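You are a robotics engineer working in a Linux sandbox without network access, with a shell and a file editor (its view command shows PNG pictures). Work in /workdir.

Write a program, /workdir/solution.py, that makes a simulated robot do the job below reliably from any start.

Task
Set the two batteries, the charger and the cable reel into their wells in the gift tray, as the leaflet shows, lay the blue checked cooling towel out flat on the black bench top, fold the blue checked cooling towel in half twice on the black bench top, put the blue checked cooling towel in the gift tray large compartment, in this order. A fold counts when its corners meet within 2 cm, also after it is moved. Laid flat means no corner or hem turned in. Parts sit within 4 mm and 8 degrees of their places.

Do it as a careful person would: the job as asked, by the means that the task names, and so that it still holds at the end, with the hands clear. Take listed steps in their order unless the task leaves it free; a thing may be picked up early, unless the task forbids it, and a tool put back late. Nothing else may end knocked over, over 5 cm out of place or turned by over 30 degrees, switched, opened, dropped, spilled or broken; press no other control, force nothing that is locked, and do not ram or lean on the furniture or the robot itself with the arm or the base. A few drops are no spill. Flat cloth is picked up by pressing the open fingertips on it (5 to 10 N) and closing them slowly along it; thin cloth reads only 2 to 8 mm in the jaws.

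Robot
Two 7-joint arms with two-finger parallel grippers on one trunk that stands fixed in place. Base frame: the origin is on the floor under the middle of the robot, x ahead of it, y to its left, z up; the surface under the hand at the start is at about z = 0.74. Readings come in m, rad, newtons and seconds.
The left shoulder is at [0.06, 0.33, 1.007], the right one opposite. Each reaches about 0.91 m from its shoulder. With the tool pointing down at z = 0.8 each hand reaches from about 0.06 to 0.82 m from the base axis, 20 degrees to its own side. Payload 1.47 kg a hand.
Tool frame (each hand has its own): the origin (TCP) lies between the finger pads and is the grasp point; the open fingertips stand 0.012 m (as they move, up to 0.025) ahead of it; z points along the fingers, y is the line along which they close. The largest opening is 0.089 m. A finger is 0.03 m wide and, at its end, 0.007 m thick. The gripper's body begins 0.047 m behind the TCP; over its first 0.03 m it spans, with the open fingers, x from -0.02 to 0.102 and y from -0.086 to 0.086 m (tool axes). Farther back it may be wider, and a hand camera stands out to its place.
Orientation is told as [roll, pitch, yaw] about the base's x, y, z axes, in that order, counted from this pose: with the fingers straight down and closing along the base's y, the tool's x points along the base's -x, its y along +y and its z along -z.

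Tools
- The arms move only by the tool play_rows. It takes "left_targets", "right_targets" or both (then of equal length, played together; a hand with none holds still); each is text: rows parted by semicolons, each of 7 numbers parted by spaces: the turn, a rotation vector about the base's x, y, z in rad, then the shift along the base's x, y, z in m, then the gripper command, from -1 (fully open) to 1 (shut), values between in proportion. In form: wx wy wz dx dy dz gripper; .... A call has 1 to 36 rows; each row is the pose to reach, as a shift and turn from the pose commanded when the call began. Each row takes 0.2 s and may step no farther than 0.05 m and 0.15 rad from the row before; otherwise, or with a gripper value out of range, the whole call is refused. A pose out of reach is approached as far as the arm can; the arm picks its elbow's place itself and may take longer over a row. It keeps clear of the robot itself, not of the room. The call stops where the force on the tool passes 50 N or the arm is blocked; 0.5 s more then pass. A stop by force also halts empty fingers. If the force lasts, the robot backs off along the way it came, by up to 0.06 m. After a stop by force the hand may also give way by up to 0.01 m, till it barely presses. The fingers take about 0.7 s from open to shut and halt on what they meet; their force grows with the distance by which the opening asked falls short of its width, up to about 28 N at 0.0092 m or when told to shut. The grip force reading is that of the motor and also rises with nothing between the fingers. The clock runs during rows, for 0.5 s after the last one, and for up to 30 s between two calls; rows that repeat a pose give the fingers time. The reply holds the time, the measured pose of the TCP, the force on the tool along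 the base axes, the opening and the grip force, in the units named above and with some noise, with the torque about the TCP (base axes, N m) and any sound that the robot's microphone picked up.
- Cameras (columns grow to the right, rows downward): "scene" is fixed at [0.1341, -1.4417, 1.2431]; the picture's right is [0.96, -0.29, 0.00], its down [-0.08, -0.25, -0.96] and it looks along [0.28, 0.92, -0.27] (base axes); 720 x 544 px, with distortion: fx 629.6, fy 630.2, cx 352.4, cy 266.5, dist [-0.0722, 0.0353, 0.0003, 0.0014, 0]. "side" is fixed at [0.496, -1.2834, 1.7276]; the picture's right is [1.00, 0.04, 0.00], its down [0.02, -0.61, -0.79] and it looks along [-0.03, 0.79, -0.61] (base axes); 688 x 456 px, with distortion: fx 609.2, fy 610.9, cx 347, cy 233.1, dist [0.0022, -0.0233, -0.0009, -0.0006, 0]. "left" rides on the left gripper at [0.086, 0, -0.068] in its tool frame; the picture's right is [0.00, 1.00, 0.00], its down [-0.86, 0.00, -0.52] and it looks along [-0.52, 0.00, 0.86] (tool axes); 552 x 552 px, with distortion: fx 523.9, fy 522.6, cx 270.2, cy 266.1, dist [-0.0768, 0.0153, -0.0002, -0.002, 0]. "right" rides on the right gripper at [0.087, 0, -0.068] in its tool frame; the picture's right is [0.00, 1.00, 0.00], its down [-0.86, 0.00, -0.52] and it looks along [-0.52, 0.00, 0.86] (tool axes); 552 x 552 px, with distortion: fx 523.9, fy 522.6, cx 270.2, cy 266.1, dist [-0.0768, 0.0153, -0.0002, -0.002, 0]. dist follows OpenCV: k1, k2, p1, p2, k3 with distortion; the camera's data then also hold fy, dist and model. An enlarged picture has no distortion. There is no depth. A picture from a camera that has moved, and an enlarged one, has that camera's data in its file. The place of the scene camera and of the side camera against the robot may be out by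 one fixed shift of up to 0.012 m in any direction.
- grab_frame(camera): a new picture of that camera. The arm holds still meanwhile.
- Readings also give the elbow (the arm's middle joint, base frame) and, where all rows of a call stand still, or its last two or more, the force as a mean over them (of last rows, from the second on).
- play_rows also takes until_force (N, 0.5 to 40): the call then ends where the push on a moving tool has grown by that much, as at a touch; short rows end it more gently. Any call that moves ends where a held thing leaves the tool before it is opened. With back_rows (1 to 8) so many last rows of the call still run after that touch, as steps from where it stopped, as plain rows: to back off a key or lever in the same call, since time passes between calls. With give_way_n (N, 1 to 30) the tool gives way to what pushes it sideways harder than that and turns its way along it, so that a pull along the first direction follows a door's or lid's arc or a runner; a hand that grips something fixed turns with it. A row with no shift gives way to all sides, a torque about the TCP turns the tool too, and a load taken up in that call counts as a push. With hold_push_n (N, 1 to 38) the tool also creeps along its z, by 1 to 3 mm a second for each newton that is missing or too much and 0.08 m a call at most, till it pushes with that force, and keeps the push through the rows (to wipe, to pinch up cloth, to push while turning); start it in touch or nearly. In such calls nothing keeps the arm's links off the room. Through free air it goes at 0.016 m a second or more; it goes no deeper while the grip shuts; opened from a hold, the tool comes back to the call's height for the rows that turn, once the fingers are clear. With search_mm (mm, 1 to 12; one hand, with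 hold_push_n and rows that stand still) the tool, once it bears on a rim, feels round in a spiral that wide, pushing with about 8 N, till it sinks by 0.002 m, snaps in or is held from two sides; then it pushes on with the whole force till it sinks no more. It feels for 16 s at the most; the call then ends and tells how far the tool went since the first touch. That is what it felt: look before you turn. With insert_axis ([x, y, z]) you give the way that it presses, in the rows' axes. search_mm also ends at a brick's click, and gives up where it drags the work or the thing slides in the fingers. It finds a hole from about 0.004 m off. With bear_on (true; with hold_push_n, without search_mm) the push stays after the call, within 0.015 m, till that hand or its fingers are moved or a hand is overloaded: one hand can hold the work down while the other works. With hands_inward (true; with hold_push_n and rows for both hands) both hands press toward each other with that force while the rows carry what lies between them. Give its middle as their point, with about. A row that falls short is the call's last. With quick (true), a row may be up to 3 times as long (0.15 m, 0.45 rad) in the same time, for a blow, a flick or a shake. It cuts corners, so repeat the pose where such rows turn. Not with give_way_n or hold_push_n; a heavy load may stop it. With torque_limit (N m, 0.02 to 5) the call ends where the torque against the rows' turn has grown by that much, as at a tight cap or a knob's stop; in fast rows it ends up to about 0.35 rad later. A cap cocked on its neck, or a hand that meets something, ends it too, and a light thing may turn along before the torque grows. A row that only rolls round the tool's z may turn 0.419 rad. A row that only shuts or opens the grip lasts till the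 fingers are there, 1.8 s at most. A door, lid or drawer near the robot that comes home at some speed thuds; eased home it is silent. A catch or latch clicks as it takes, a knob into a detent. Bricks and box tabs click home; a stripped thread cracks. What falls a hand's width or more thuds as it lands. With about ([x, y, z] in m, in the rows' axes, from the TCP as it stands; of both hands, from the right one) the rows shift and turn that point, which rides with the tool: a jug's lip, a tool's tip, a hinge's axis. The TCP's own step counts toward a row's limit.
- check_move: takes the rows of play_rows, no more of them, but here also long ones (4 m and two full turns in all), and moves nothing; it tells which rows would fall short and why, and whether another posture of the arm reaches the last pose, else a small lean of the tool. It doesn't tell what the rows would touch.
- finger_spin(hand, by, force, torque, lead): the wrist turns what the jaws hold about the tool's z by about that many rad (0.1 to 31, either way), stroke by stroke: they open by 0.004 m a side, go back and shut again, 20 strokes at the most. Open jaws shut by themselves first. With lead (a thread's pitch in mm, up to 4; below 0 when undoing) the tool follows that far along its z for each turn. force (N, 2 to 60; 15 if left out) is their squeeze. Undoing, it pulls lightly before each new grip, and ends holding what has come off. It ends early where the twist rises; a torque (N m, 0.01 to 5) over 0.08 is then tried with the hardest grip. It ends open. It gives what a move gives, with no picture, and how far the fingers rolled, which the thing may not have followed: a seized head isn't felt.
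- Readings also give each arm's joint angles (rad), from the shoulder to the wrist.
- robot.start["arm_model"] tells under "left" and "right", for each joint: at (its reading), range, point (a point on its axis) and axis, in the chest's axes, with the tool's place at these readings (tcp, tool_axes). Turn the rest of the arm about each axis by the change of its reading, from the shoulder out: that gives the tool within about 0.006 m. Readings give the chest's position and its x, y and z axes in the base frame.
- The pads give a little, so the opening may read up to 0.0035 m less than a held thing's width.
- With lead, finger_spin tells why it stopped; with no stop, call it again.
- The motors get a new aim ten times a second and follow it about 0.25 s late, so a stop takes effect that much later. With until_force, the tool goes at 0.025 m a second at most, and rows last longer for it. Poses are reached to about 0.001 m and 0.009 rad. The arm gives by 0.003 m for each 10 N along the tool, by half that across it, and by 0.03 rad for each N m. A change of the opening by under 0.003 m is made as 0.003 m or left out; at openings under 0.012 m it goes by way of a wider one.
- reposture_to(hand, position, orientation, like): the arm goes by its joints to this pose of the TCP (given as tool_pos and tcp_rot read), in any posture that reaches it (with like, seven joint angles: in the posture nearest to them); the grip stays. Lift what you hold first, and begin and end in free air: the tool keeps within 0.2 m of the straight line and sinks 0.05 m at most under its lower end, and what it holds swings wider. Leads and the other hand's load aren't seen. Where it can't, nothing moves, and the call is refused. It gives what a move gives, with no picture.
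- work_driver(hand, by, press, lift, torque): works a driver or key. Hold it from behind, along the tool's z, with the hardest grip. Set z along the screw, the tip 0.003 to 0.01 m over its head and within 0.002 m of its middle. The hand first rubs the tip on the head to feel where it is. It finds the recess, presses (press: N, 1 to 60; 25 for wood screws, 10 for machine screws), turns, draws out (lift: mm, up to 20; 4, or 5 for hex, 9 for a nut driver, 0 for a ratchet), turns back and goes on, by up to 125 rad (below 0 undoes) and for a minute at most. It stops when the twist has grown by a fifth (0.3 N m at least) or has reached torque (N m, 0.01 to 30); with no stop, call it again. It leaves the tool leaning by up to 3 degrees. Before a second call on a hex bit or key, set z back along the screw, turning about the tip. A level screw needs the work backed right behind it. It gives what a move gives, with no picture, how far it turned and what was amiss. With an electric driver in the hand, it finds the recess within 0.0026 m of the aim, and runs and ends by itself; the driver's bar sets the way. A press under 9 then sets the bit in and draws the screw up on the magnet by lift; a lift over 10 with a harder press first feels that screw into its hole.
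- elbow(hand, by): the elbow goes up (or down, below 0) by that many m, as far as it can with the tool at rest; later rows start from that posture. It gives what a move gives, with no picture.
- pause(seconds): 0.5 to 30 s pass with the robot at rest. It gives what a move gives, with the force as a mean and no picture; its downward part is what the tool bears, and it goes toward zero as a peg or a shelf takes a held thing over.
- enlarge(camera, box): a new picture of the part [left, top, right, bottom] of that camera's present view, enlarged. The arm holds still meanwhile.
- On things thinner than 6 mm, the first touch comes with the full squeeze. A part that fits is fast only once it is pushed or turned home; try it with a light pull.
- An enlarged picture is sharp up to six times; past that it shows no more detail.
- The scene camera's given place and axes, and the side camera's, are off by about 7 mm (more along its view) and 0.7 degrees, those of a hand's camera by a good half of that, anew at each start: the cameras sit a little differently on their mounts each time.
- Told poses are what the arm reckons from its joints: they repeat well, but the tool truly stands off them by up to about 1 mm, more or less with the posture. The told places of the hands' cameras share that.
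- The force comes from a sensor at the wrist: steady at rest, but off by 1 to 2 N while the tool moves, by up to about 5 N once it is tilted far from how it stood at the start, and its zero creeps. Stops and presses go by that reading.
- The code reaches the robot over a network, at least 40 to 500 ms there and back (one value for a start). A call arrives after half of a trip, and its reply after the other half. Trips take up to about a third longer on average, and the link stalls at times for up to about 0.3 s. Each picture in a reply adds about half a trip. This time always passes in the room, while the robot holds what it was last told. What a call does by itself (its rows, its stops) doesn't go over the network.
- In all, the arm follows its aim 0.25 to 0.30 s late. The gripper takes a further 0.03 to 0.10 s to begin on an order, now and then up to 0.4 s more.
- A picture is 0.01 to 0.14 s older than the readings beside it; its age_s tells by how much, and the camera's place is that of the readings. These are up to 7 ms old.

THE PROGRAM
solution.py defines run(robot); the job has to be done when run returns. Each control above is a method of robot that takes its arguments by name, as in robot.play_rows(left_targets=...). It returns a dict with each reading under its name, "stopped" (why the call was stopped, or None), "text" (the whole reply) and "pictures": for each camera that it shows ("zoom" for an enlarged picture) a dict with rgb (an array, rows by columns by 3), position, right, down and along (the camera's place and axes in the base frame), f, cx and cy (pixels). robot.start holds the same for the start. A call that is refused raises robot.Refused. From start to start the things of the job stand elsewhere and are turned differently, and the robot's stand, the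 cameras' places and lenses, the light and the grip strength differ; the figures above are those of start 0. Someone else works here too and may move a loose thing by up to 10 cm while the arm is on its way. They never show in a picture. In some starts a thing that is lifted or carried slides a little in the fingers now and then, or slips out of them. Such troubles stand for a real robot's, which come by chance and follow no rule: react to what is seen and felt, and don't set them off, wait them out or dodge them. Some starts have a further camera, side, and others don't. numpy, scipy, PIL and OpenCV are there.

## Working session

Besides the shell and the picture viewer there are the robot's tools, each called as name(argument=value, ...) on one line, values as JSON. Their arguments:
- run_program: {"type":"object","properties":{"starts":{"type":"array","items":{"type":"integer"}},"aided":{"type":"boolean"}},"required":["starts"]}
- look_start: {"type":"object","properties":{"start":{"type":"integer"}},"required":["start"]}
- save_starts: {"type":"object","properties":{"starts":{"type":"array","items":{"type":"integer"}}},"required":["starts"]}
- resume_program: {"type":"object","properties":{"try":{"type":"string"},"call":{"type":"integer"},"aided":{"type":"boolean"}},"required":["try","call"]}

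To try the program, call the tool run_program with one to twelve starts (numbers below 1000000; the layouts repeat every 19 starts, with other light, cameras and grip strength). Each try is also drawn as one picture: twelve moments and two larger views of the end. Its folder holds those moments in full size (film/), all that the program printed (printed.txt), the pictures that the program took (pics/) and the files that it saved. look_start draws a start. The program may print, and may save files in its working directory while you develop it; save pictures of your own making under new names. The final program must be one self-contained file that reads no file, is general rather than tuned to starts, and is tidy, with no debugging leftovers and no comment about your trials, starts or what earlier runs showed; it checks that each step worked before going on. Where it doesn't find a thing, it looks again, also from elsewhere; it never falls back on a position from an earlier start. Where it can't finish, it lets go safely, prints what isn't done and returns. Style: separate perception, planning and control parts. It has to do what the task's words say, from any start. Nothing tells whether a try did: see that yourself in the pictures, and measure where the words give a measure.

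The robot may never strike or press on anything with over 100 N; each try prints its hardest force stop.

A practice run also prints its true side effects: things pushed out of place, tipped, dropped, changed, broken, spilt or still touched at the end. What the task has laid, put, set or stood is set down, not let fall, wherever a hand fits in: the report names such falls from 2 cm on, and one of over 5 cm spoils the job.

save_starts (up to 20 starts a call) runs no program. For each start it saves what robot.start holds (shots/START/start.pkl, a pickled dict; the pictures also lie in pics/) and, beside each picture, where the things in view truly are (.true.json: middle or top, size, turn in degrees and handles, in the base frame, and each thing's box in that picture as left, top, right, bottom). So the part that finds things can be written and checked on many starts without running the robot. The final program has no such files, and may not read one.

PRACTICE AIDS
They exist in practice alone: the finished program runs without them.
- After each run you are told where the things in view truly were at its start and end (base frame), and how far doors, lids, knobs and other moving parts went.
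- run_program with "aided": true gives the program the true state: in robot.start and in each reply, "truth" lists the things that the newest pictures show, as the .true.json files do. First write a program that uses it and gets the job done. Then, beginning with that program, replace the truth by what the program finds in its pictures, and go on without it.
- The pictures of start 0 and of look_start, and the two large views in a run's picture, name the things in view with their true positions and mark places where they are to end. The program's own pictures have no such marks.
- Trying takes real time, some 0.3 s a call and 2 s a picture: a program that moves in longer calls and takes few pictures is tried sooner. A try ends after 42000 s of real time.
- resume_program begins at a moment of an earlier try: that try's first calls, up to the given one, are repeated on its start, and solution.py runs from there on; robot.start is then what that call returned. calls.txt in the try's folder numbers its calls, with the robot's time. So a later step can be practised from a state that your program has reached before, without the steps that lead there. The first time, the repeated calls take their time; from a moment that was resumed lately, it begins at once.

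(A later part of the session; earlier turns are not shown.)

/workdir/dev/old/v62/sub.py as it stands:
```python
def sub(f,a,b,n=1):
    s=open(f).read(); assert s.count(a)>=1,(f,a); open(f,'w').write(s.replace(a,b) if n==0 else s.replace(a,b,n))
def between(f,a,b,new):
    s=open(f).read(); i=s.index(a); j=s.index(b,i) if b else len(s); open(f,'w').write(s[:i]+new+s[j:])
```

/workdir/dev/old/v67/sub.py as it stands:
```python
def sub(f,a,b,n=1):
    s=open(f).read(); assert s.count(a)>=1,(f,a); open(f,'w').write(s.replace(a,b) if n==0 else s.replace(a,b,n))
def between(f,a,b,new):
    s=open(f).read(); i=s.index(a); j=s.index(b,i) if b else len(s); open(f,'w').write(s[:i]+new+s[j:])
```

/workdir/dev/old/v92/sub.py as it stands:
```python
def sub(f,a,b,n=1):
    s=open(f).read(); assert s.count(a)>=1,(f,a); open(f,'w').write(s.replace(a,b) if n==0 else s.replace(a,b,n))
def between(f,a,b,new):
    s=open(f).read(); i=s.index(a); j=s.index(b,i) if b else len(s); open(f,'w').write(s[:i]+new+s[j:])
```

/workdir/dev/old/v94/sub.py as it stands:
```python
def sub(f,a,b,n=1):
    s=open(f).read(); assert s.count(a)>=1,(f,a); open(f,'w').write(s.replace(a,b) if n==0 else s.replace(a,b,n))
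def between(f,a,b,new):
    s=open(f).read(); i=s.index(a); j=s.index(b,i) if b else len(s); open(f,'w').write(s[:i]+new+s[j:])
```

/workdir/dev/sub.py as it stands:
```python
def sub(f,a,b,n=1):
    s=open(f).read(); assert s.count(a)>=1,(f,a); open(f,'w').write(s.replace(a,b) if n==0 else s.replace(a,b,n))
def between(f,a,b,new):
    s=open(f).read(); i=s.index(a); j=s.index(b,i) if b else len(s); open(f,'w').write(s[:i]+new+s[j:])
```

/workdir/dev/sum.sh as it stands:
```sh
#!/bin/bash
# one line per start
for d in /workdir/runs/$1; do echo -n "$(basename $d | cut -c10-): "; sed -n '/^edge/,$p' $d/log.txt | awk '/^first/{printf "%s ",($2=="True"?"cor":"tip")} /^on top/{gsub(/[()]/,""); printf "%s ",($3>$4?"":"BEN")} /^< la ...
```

run_program(starts=[91,92,93,94,95,96,97,98,99,100,101,102], aided=true)

```text
start 91: the program ran to its end; ended at 1593 s after 787 calls; force stops 0; side effects: none; picture: runs/097_start91/film.png
truly, at the start (base frame, m): gift battery middle [0.343, 0.1, 0.749], turned -55.0 degrees; gift battery middle [0.302, -0.038, 0.749], turned 140.0 degrees; charger middle [0.329, -0.371, 0.751], turned -19.0 degrees; cable reel middle [0.456, -0.001, 0.749], turned -18.0 degrees; blue checked cooling towel middle [0.605, 0.443, 0.76], its own corners [[0.575, 0.507, 0.741], [0.511, 0.469, 0.741], [0.724, 0.414, 0.741], [0.727, 0.478, 0.745]], 21% lying open; black bench top top [0.62, 0.08, 0.74], turned 90.0 degrees; gift tray large compartment top [0.51, -0.191, 0.744], turned -90.0 degrees; gift tray middle [0.51, -0.24, 0.755], turned -90.0 degrees
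truly, at the end (base frame, m): gift battery middle [0.457, -0.338, 0.753], turned 0.0 degrees; gift battery middle [0.416, -0.341, 0.754], turned 0.0 degrees; charger middle [0.517, -0.34, 0.755], turned -90.0 degrees; cable reel middle [0.588, -0.34, 0.753], turned -16.0 degrees; blue checked cooling towel middle [0.522, -0.198, 0.748], its own corners [[0.44, -0.119, 0.752], [0.435, -0.122, 0.748], [0.436, -0.121, 0.747], [0.435, -0.116, 0.745]], 26% lying open; black bench top top [0.62, 0.08, 0.74], turned 90.0 degrees; gift tray large compartment top [0.51, -0.191, 0.744], turned -90.0 degrees

start 92: the program ran to its end; ended at 2620 s after 1304 calls; force stops 0; side effects: none; picture: runs/097_start92/film.png
truly, at the start (base frame, m): gift battery middle [0.253, -0.196, 0.749], turned 26.0 degrees; gift battery middle [0.277, -0.292, 0.749], turned 13.0 degrees; charger middle [0.273, -0.466, 0.751], turned 10.0 degrees; cable reel middle [0.269, -0.061, 0.749], turned -40.0 degrees; blue checked cooling towel middle [0.467, 0.299, 0.757], its own corners [[0.399, 0.353, 0.741], [0.359, 0.282, 0.741], [0.585, 0.31, 0.752], [0.568, 0.376, 0.741]], 27% lying open; black bench top top [0.57, -0.02, 0.74], turned 90.0 degrees; gift tray large compartment top [0.46, -0.291, 0.744], turned -90.0 degrees; gift tray middle [0.46, -0.34, 0.755], turned -90.0 degrees; leaflet middle [0.747, -0.325, 0.873], turned -80.0 degrees
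truly, at the end (base frame, m): gift battery middle [0.409, -0.441, 0.753], turned 0.0 degrees; gift battery middle [0.365, -0.439, 0.753], turned 0.0 degrees; charger middle [0.468, -0.439, 0.755], turned -90.0 degrees; cable reel middle [0.539, -0.437, 0.753], turned -56.0 degrees; blue checked cooling towel middle [0.46, -0.302, 0.751], its own corners [[0.361, -0.236, 0.745], [0.364, -0.237, 0.749], [0.363, -0.247, 0.754], [0.363, -0.248, 0.76]], 26% lying open; black bench top top [0.57, -0.02, 0.74], turned 90.0 degrees; gift tray large compartment top [0.459, -0.29, 0.744], turned -90.0 degrees; gift tray middle [0.459, -0.339, 0.755], turned -90.0 degrees

start 93: the program ran to its end; ended at 1473 s after 740 calls; force stops 0; side effects: none; picture: runs/097_start93/film.png
truly, at the start (base frame, m): gift battery middle [0.255, -0.439, 0.749], turned 149.0 degrees; gift battery middle [0.367, -0.009, 0.749], turned 124.0 degrees; charger middle [0.275, -0.299, 0.751], turned -112.0 degrees; cable reel middle [0.272, -0.08, 0.749], turned -156.0 degrees; blue checked cooling towel middle [0.506, 0.395, 0.759], its own corners [[0.453, 0.452, 0.741], [0.41, 0.387, 0.742], [0.642, 0.377, 0.742], [0.585, 0.5, 0.741]], 27% lying open; black bench top top [0.57, 0.08, 0.74], turned 90.0 degrees; gift tray large compartment top [0.46, -0.191, 0.744], turned -90.0 degrees; gift tray middle [0.46, -0.24, 0.755], turned -90.0 degrees; leaflet middle [0.744, -0.183, 0.873], turned -95.0 degrees
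truly, at the end (base frame, m): gift battery middle [0.407, -0.34, 0.753], turned 0.0 degrees; gift battery middle [0.365, -0.34, 0.753], turned 0.0 degrees; charger middle [0.469, -0.34, 0.755], turned -90.0 degrees; cable reel middle [0.542, -0.339, 0.753], turned 124.0 degrees; blue checked cooling towel middle [0.466, -0.188, 0.748], its own corners [[0.373, -0.115, 0.747], [0.374, -0.108, 0.745], [0.382, -0.115, 0.759], [0.379, -0.118, 0.757]], 26% lying open; black bench top top [0.57, 0.08, 0.74], turned 90.0 degrees; gift tray large compartment top [0.46, -0.191, 0.744], turned -90.0 degrees

start 94: the program ran to its end; ended at 3513 s after 1875 calls; force stops 0; side effects: none; picture: runs/097_start94/film.png
truly, at the start (base frame, m): gift battery middle [0.581, -0.198, 0.749], turned -75.0 degrees; gift battery middle [0.354, -0.401, 0.749], turned 2.0 degrees; charger middle [0.384, -0.48, 0.751], turned 60.0 degrees; cable reel middle [0.451, -0.26, 0.749], turned 124.0 degrees; blue checked cooling towel middle [0.544, 0.193, 0.755], its own corners [[0.497, 0.253, 0.741], [0.434, 0.2, 0.741], [0.674, 0.188, 0.741], [0.699, 0.255, 0.741]], 31% lying open; black bench top top [0.67, -0.17, 0.74], turned 90.0 degrees; gift tray large compartment top [0.56, -0.441, 0.744], turned -90.0 degrees; gift tray middle [0.56, -0.49, 0.755], turned -90.0 degrees
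truly, at the end (base frame, m): gift battery middle [0.516, -0.496, 0.753], turned 1.0 degrees; gift battery middle [0.558, -0.493, 0.753], turned 1.0 degrees; charger middle [0.62, -0.492, 0.755], turned -89.0 degrees; cable reel middle [0.69, -0.491, 0.753], turned 125.0 degrees; blue checked cooling towel middle [0.489, 0.112, 0.742], its own corners [[0.373, 0.302, 0.749], [0.623, 0.294, 0.753], [0.633, -0.077, 0.75], [0.348, -0.084, 0.742]], 98% lying open; black bench top top [0.67, -0.17, 0.74], turned 90.0 degrees; gift tray large compartment top [0.608, -0.343, 0.744], turned -89.0 degrees
Not done: the towel flat, folded twice and into the tray (time cap)

start 95: the program ran to its end; ended at 2483 s after 1289 calls; force stops 0; side effects: none; picture: runs/097_start95/film.png
truly, at the start (base frame, m): gift battery middle [0.278, 0.015, 0.749], turned 154.0 degrees; gift battery middle [0.258, -0.27, 0.749], turned -28.0 degrees; charger middle [0.265, -0.406, 0.751], turned -78.0 degrees; cable reel middle [0.434, -0.031, 0.749], turned -34.0 degrees; blue checked cooling towel middle [0.558, 0.331, 0.759], its own corners [[0.511, 0.412, 0.741], [0.466, 0.367, 0.741], [0.682, 0.285, 0.746], [0.694, 0.401, 0.741]], 30% lying open; black bench top top [0.57, 0.03, 0.74], turned 90.0 degrees; gift tray large compartment top [0.46, -0.241, 0.744], turned -90.0 degrees; gift tray middle [0.46, -0.29, 0.755], turned -90.0 degrees; leaflet middle [0.734, -0.309, 0.873], turned -87.0 degrees
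truly, at the end (base frame, m): gift battery middle [0.367, -0.388, 0.753], turned 1.0 degrees; gift battery middle [0.408, -0.389, 0.754], turned 0.0 degrees; charger middle [0.469, -0.389, 0.755], turned -90.0 degrees; cable reel middle [0.54, -0.39, 0.753], turned -34.0 degrees; blue checked cooling towel middle [0.461, -0.237, 0.748], its own corners [[0.366, -0.166, 0.75], [0.368, -0.163, 0.75], [0.372, -0.166, 0.756], [0.37, -0.174, 0.757]], 25% lying open; gift tray large compartment top [0.46, -0.24, 0.744], turned -90.0 degrees; gift tray middle [0.46, -0.289, 0.755], turned -90.0 degrees

start 96: the program ran to its end; ended at 2177 s after 1016 calls; force stops 0; side effects: none; picture: runs/097_start96/film.png
truly, at the start (base frame, m): gift battery middle [0.539, -0.101, 0.749], turned 150.0 degrees; gift battery middle [0.404, -0.262, 0.749], turned -50.0 degrees; charger middle [0.418, -0.407, 0.751], turned -82.0 degrees; cable reel middle [0.51, 0.066, 0.749], turned -112.0 degrees; blue checked cooling towel middle [0.574, 0.339, 0.76], its own corners [[0.513, 0.396, 0.742], [0.474, 0.321, 0.741], [0.713, 0.323, 0.746], [0.672, 0.421, 0.741]], 24% lying open; black bench top top [0.72, -0.02, 0.74], turned 90.0 degrees; gift tray large compartment top [0.61, -0.291, 0.744], turned -90.0 degrees; gift tray middle [0.61, -0.34, 0.755], turned -90.0 degrees; leaflet middle [0.871, -0.263, 0.873], turned -88.0 degrees
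truly, at the end (base frame, m): gift battery middle [0.516, -0.44, 0.754], turned 0.0 degrees; gift battery middle [0.558, -0.441, 0.753], turned 0.0 degrees; charger middle [0.618, -0.44, 0.755], turned -90.0 degrees; cable reel middle [0.69, -0.439, 0.753], turned -111.0 degrees; blue checked cooling towel middle [0.608, -0.289, 0.748], its own corners [[0.511, -0.219, 0.75], [0.509, -0.219, 0.749], [0.516, -0.228, 0.758], [0.511, -0.231, 0.757]], 26% lying open; black bench top top [0.72, -0.02, 0.74], turned 90.0 degrees; gift tray large compartment top [0.61, -0.291, 0.744], turned -90.0 degrees

start 97: the program ran to its end; ended at 2945 s after 1596 calls; force stops 0; side effects: none; picture: runs/097_start97/film.png
truly, at the start (base frame, m): gift battery middle [0.488, 0.038, 0.749], turned -98.0 degrees; gift battery middle [0.417, -0.225, 0.749], turned 79.0 degrees; charger middle [0.423, -0.382, 0.751], turned -110.0 degrees; cable reel middle [0.576, -0.104, 0.749], turned 63.0 degrees; blue checked cooling towel middle [0.65, 0.381, 0.758], its own corners [[0.583, 0.434, 0.741], [0.541, 0.366, 0.741], [0.757, 0.375, 0.742], [0.744, 0.485, 0.741]], 29% lying open; black bench top top [0.72, -0.02, 0.74], turned 90.0 degrees; gift tray large compartment top [0.61, -0.291, 0.744], turned -90.0 degrees; gift tray middle [0.61, -0.34, 0.755], turned -90.0 degrees
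truly, at the end (base frame, m): gift battery middle [0.557, -0.439, 0.753], turned 0.0 degrees; gift battery middle [0.516, -0.439, 0.754], turned 0.0 degrees; charger middle [0.617, -0.439, 0.755], turned -91.0 degrees; cable reel middle [0.69, -0.44, 0.753], turned 62.0 degrees; blue checked cooling towel middle [0.6, 0.097, 0.745], its own corners [[0.666, 0.326, 0.764], [0.445, 0.168, 0.752], [0.674, -0.14, 0.746], [0.477, 0.014, 0.741]], 58% lying open; black bench top top [0.72, -0.02, 0.74], turned 90.0 degrees; gift tray large compartment top [0.61, -0.291, 0.744], turned -90.0 degrees
Not done: the towel flat, folded twice and into the tray (time cap)

start 98: the program ran to its end; ended at 2824 s after 1508 calls; force stops 0; side effects: none; picture: runs/097_start98/film.png
truly, at the start (base frame, m): gift battery middle [0.286, -0.175, 0.749], turned 32.0 degrees; gift battery middle [0.322, -0.037, 0.749], turned 176.0 degrees; charger middle [0.314, -0.354, 0.751], turned 91.0 degrees; cable reel middle [0.31, 0.077, 0.749], turned -21.0 degrees; blue checked cooling towel middle [0.591, 0.446, 0.757], its own corners [[0.529, 0.505, 0.741], [0.493, 0.44, 0.741], [0.719, 0.452, 0.742], [0.753, 0.472, 0.741]], 29% lying open; black bench top top [0.62, 0.13, 0.74], turned 90.0 degrees; gift tray large compartment top [0.51, -0.141, 0.744], turned -90.0 degrees; gift tray middle [0.51, -0.19, 0.755], turned -90.0 degrees; leaflet middle [0.849, -0.127, 0.873], turned -93.0 degrees
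truly, at the end (base frame, m): gift battery middle [0.459, -0.291, 0.753], turned 0.0 degrees; gift battery middle [0.417, -0.29, 0.753], turned 0.0 degrees; charger middle [0.518, -0.292, 0.755], turned -90.0 degrees; cable reel middle [0.591, -0.289, 0.753], turned -56.0 degrees; blue checked cooling towel middle [0.449, 0.222, 0.743], its own corners [[0.588, 0.416, 0.75], [0.323, 0.384, 0.741], [0.34, 0.046, 0.748], [0.572, 0.072, 0.753]], 94% lying open; black bench top top [0.62, 0.13, 0.74], turned 90.0 degrees; gift tray large compartment top [0.51, -0.141, 0.744], turned -90.0 degrees
Not done: the towel flat, folded twice and into the tray (the towel does not lie flat)

start 99: the program ran to its end; ended at 1575 s after 787 calls; force stops 0; side effects: none; picture: runs/097_start99/film.png
truly, at the start (base frame, m): gift battery middle [0.376, 0.132, 0.749], turned 64.0 degrees; gift battery middle [0.321, -0.077, 0.749], turned 61.0 degrees; charger middle [0.429, -0.449, 0.751], turned 168.0 degrees; cable reel middle [0.43, -0.004, 0.749], turned -61.0 degrees; blue checked cooling towel middle [0.573, 0.427, 0.756], its own corners [[0.507, 0.471, 0.741], [0.468, 0.399, 0.741], [0.692, 0.441, 0.741], [0.69, 0.535, 0.741]], 31% lying open; black bench top top [0.62, 0.08, 0.74], turned 90.0 degrees; gift tray large compartment top [0.51, -0.191, 0.744], turned -90.0 degrees; gift tray middle [0.51, -0.24, 0.755], turned -90.0 degrees; leaflet middle [0.795, -0.241, 0.873], turned -78.0 degrees
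truly, at the end (base frame, m): gift battery middle [0.458, -0.339, 0.754], turned -1.0 degrees; gift battery middle [0.416, -0.34, 0.754], turned 0.0 degrees; charger middle [0.519, -0.34, 0.755], turned -90.0 degrees; cable reel middle [0.588, -0.339, 0.753], turned -59.0 degrees; blue checked cooling towel middle [0.509, -0.187, 0.748], its own corners [[0.417, -0.126, 0.754], [0.423, -0.122, 0.76], [0.412, -0.111, 0.745], [0.417, -0.114, 0.747]], 26% lying open; black bench top top [0.62, 0.08, 0.74], turned 90.0 degrees; gift tray large compartment top [0.51, -0.191, 0.744], turned -90.0 degrees

start 100: the program ran to its end; ended at 2682 s after 1399 calls; force stops 0; side effects: none; picture: runs/097_start100/film.png
truly, at the start (base frame, m): gift battery middle [0.317, -0.113, 0.749], turned 12.0 degrees; gift battery middle [0.326, -0.209, 0.749], turned 50.0 degrees; charger middle [0.404, -0.402, 0.751], turned 16.0 degrees; cable reel middle [0.35, 0.033, 0.749], turned 7.0 degrees; blue checked cooling towel middle [0.567, 0.47, 0.758], its own corners [[0.529, 0.548, 0.741], [0.461, 0.5, 0.741], [0.695, 0.42, 0.749], [0.695, 0.502, 0.741]], 27% lying open; black bench top top [0.62, 0.13, 0.74], turned 90.0 degrees; gift tray large compartment top [0.51, -0.141, 0.744], turned -90.0 degrees; gift tray middle [0.51, -0.19, 0.755], turned -90.0 degrees; leaflet middle [0.824, -0.18, 0.873], turned -80.0 degrees
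truly, at the end (base frame, m): gift battery middle [0.418, -0.289, 0.753], turned 0.0 degrees; gift battery middle [0.46, -0.289, 0.753], turned 0.0 degrees; charger middle [0.52, -0.289, 0.755], turned -90.0 degrees; cable reel middle [0.592, -0.29, 0.753], turned -18.0 degrees; blue checked cooling towel middle [0.538, -0.132, 0.748], its own corners [[0.464, -0.046, 0.759], [0.459, -0.052, 0.764], [0.462, -0.044, 0.747], [0.462, -0.047, 0.748]], 25% lying open; black bench top top [0.62, 0.13, 0.74], turned 90.0 degrees; gift tray large compartment top [0.511, -0.141, 0.744], turned -90.0 degrees

start 101: the program ran to its end; ended at 3036 s after 1477 calls; force stops 0; side effects: none; picture: runs/097_start101/film.png
truly, at the start (base frame, m): gift battery middle [0.492, 0.223, 0.749], turned -96.0 degrees; gift battery middle [0.323, -0.044, 0.749], turned -94.0 degrees; charger middle [0.322, -0.263, 0.751], turned 9.0 degrees; cable reel middle [0.473, 0.093, 0.749], turned -98.0 degrees; blue checked cooling towel middle [0.56, 0.485, 0.757], its own corners [[0.533, 0.569, 0.741], [0.462, 0.522, 0.741], [0.642, 0.404, 0.749], [0.724, 0.524, 0.741]], 32% lying open; black bench top top [0.62, 0.13, 0.74], turned 90.0 degrees; gift tray large compartment top [0.51, -0.141, 0.744], turned -90.0 degrees; gift tray middle [0.51, -0.19, 0.755], turned -90.0 degrees; leaflet middle [0.77, -0.144, 0.873], turned -93.0 degrees
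truly, at the end (base frame, m): gift battery middle [0.417, -0.288, 0.754], turned 0.0 degrees; gift battery middle [0.46, -0.289, 0.753], turned 0.0 degrees; charger middle [0.52, -0.289, 0.755], turned -90.0 degrees; cable reel middle [0.592, -0.289, 0.753], turned -101.0 degrees; blue checked cooling towel middle [0.517, -0.141, 0.754], its own corners [[0.417, -0.077, 0.745], [0.417, -0.084, 0.751], [0.424, -0.085, 0.753], [0.432, -0.075, 0.758]], 22% lying open; black bench top top [0.62, 0.13, 0.74], turned 90.0 degrees; gift tray large compartment top [0.51, -0.14, 0.744], turned -90.0 degrees

start 102: the program ran to its end; ended at 2109 s after 1199 calls; force stops 0; side effects: none; picture: runs/097_start102/film.png
truly, at the start (base frame, m): gift battery middle [0.409, 0.118, 0.749], turned -82.0 degrees; gift battery middle [0.265, -0.27, 0.749], turned -175.0 degrees; charger middle [0.384, -0.498, 0.751], turned 147.0 degrees; cable reel middle [0.284, -0.079, 0.749], turned -93.0 degrees; blue checked cooling towel middle [0.419, 0.325, 0.758], its own corners [[0.397, 0.416, 0.741], [0.326, 0.383, 0.741], [0.5, 0.247, 0.741], [0.558, 0.369, 0.741]], 27% lying open; black bench top top [0.57, 0.03, 0.74], turned 90.0 degrees; gift tray large compartment top [0.46, -0.241, 0.744], turned -90.0 degrees; gift tray middle [0.46, -0.29, 0.755], turned -90.0 degrees; leaflet middle [0.78, -0.241, 0.873], turned -100.0 degrees
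truly, at the end (base frame, m): gift battery middle [0.365, -0.387, 0.754], turned 0.0 degrees; gift battery middle [0.408, -0.388, 0.754], turned 0.0 degrees; charger middle [0.467, -0.388, 0.755], turned -90.0 degrees; cable reel middle [0.54, -0.389, 0.753], turned -133.0 degrees; blue checked cooling towel middle [0.495, 0.141, 0.745], its own corners [[0.568, -0.054, 0.761], [0.411, 0.027, 0.753], [0.542, 0.377, 0.751], [0.349, 0.228, 0.755]], 53% lying open; black bench top top [0.57, 0.03, 0.74], turned 90.0 degrees; gift tray large compartment top [0.46, -0.24, 0.744], turned -90.0 degrees; gift tray middle [0.46, -0.289, 0.755], turned -90.0 degrees
Not done: the towel flat, folded twice and into the tray (the towel does not lie flat)
```

```bash
cd /workdir/dev; cat > /tmp/p.py <<'E'
from sub import *
sub('sum.sh','/^feel/{printf "%s ",$0}','/^feel/{gsub(/[][]/," "); printf "fe%.1f ",2*$3-$2-$4} /^FORCED/{printf "FORCED-%s ",$3} /^lifted/{printf "L%.1f ",$2} /^< put_in/{printf "%s ",$NF} /^REFUSED/{printf "REF "}')
E
PYTHONPATH=. python3 /tmp/p.py; ./sum.sh '097_*'
```

```text
100: 27 cor tri BEN 57 cor tri LAY 99 99 F1 51 50 F2 L2.5 lb L3.6 lb L3.6 25 25 25 fe1.0 TOW S16 True FORCED-True | SHAKE 34 cor tri BEN 57 cor tri LAY 99 99 LAY 100 100 LAY 101 101 LAY 101 100 F1 49 49 F2 L8.0 25 25 26 25 25 25 | 25 SHAKE 38 cor tri 56 cor tri LAY 99 100 LAY 101 101 F1 50 50 F2 L7.2 26 25 26 25 fe0.6 TOW S19 True t8787
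101: 32 cor LAY 75 cor tri LAY 100 F1 51 50 F2 L9.6 26 26 25 fe1.3 TOW False FORCED-False | SHAKE 29 cor tri 26 cor tri BEN 50 cor tri 53 LAY 76 LAY 100 F1 slip 68 | 69 69 LAY 100 slip 22 cor tri 44 cor REF tri BEN 56 LAY 49 cor tri 57 tip 44 cor tri BEN 41 tip 44 LAY 96 96 LAY 98 LAY 99 100 F1 51 50 F2 L6.4 26 25 25 fe1.5 TOW S20 True t11003
102: 27 cor BEN tri LAY 99 99 F1 49 49 50 FORCED-False | 51 SHAKE 27 cor tri BEN 58 cor tri 48 cor tri 57 LAY 75 cor tri 57 cor tri BEN 49 tip 39 tip 41 cor LAY 80 cor slip 50 cor tri 50 cor tri 37 tip 42 LAY 79 cor slip 44 cor tri 49 tip 40 tip 44 cor tri BEN 55 cor tri BEN t7544
91: 19 cor tri 51 cor tri LAY 98 99 F1 50 50 F2 L9.1 25 24 24 fe1.7 TOW S10 True FORCED-True | SHAKE 28 cor tri 47 cor tri 60 cor tri LAY 99 99 F1 50 50 F2 L10.1 25 24 24 fe1.2 TOW S9 True t6131
92: 27 tip 46 tip 47 tip 51 cor tri LAY 97 99 F1 50 50 F2 L4.0 25 25 fe-0.2 | 26 SHAKE 27 tip 37 cor tri 49 cor tri LAY 99 100 F1 50 50 F2 L6.1 25 25 25 fe1.5 TOW S19 False | SHAKE 25 cor tri 54 cor tri BEN 57 cor tri LAY 97 98 LAY 98 98 LAY 100 100 F1 50 50 F2 L4.0 25 25 25 fe1.1 TOW S19 True t9003
93: 26 cor tri 56 LAY 92 LAY 100 100 LAY 100 100 F1 50 50 F2 L4.4 25 25 25 fe0.9 FORCED-True | 25 SHAKE 31 cor tri BEN 52 LAY 99 F1 50 50 F2 L5.3 26 25 25 fe1.3 TOW S18 True t5122
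94: 31 tip 46 tip 50 cor tri LAY 98 98 LAY 100 100 F1 50 50 F2 L3.1 lb L4.4 26 25 26 25 25 fe0.8 TOW S19 True FORCED-True | SHAKE 32 cor tri 52 cor BEN tri BEN 58 cor tri BEN 61 LAY 100 100 LAY 98 98 F1 slip 48 48 F2 L6.5 24 | 24 SHAKE 26 tip 28 tip 45 cor tri LAY 98 LAY 97 LAY 97 LAY 98 LAY 98 98 98 F1 49 49 47 46 | 47 SHAKE 29 cor tri LAY 59 LAY 98 97 F1 48 48 49 49 49 | 49 SHAKE 32 cor tri 59 LAY 98 98 LAY 98 LAY t11092
95: 29 cor tri LAY 99 99 LAY 98 99 F1 50 50 F2 L4.3 25 25 fe0.4 TOW S37 True FORCED-True | SHAKE 32 tip 39 tip 33 cor tri BEN 58 cor tri LAY 98 99 F1 50 50 50 F2 L4.8 26 25 25 fe0.9 TOW S20 False | SHAKE 26 cor tri BEN 58 LAY 53 cor tri 54 tip 45 cor tri 57 cor tri BEN 56 LAY 99 98 F1 49 49 F2 L6.4 26 25 fe0.8 TOW S13 True t8762
96: 23 tip 23 tip 37 cor tri LAY 99 99 F1 50 50 50 F2 L6.8 26 25 25 fe1.0 FORCED-True | 25 SHAKE 28 cor tri 61 cor tri LAY 99 100 F1 slip 62 | 63 62 cor BEN tri LAY 68 LAY 97 LAY 94 95 95 LAY 100 100 F1 49 49 F2 L5.2 26 25 25 fe1.1 TOW S15 True t7213
97: 29 cor tri LAY 100 100 slip 36 cor BEN tri 45 cor tri 56 cor tri LAY 99 99 F1 50 50 F2 L4.8 25 24 24 fe1.3 TOW S10 True FORCED-True | SHAKE 27 cor LAY 38 cor tri BEN 42 LAY 99 F1 50 50 F2 L2.7 lb L4.0 lb L10.7 lb L12.4 lb 48 | 47 SHAKE 24 tip 29 cor tri BEN 57 tip 31 tip slip 34 tip 37 tip slip 43 cor slip 23 cor tri 57 cor tri LAY 98 98 LAY 100 100 F1 50 50 F2 L6.3 25 24 fe0.9 TOW S24 False | SHAKE 30 cor LAY tri 41 cor tri BEN t11033
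98: 28 cor BEN tri LAY 100 100 F1 50 50 F2 L3.2 lb L11.9 30 | 30 SHAKE 26 tip 34 cor tri LAY 87 slip 88 LAY 99 99 100 LAY 100 100 F1 slip 80 | 81 81 LAY 99 96 slip 23 tip 39 tip 47 cor tri 56 cor tri 45 cor tri 55 cor REF tri 57 cor REF tri 56 cor tri 51 cor tri 57 cor tri LAY 97 LAY 90 LAY 97 LAY 96 LAY 96 LAY 97 LAY 95 LAY 95 LAY t9800
99: 30 cor tri LAY 100 100 F1 50 50 F2 L3.2 lb L4.4 26 24 25 24 fe0.8 FORCED-True | 25 SHAKE 33 cor tri BEN 58 tip 58 cor tri LAY 96 97 LAY 100 LAY 99 99 99 F1 50 50 F2 L4.4 25 25 24 fe0.8 TOW S22 True t5228
```

```bash
cd /workdir; ls; ls dev | head -150; wc -l dev/*.py | tail -60
```

```text
__pycache__
dev
pics
runs
shots
solution.py
start0
v
_st.py
a_head.py
b_cloth.py
b_see.py
b_tray.py
base0.py
c_cloth.py
c_ctl.py
c_plan.py
cz.py
d_ctl.py
dbg.py
dbg2.py
e1.py
e_cloth.py
e_parts.py
env.py
lay.py
ld.py
lg.sh
lint.py
mix.py
mk.sh
mkf.py
mkr.py
mock.py
mont.py
mounts.pkl
old
pl.sh
raw.py
states.pkl
sub.py
sum.sh
t1.py
t10.py
t11.py
t12.py
t13.py
t14.py
t15.py
t16.py
t17.py
t18.py
t19.py
t2.py
t20.py
t21.py
t22.py
t23.py
t24.py
t25.py
t26.py
t27.py
t28.py
t29.py
t3.py
t30.py
t31.py
t32.py
t33.py
t34.py
t35.py
t4.py
t5.py
t6.py
t7.py
t8.py
t9.py
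x1.py
x10.py
x11.py
x12.py
x13.py
x14.py
x15.py
x16.py
x17.py
x18.py
x19.py
x2.py
x20.py
x21.py
x22.py
x23.py
x24.py
x3.py
x4.py
x5.py
x6.py
x7.py
x8.py
x9.py
xlib.py
     4 dev/t10.py
    14 dev/t11.py
    15 dev/t12.py
    21 dev/t13.py
    10 dev/t14.py
     7 dev/t15.py
    15 dev/t16.py
    16 dev/t17.py
    37 dev/t18.py
    21 dev/t19.py
    14 dev/t2.py
     9 dev/t20.py
    12 dev/t21.py
    17 dev/t22.py
    18 dev/t23.py
    16 dev/t24.py
    12 dev/t25.py
    26 dev/t26.py
     8 dev/t27.py
    21 dev/t28.py
    16 dev/t29.py
    20 dev/t3.py
     8 dev/t30.py
    30 dev/t31.py
    29 dev/t32.py
    29 dev/t33.py
    21 dev/t34.py
    26 dev/t35.py
    24 dev/t4.py
    15 dev/t5.py
    11 dev/t6.py
    15 dev/t7.py
    16 dev/t8.py
    12 dev/t9.py
     8 dev/x1.py
    21 dev/x10.py
    43 dev/x11.py
    44 dev/x12.py
     8 dev/x13.py
    46 dev/x14.py
    38 dev/x15.py
     7 dev/x16.py
    22 dev/x17.py
    22 dev/x18.py
    30 dev/x19.py
    20 dev/x2.py
    17 dev/x20.py
    53 dev/x21.py
    23 dev/x22.py
    22 dev/x23.py
    10 dev/x24.py
    10 dev/x3.py
     8 dev/x4.py
    34 dev/x5.py
    24 dev/x6.py
    30 dev/x7.py
     7 dev/x8.py
    27 dev/x9.py
    26 dev/xlib.py
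  4099 total
```

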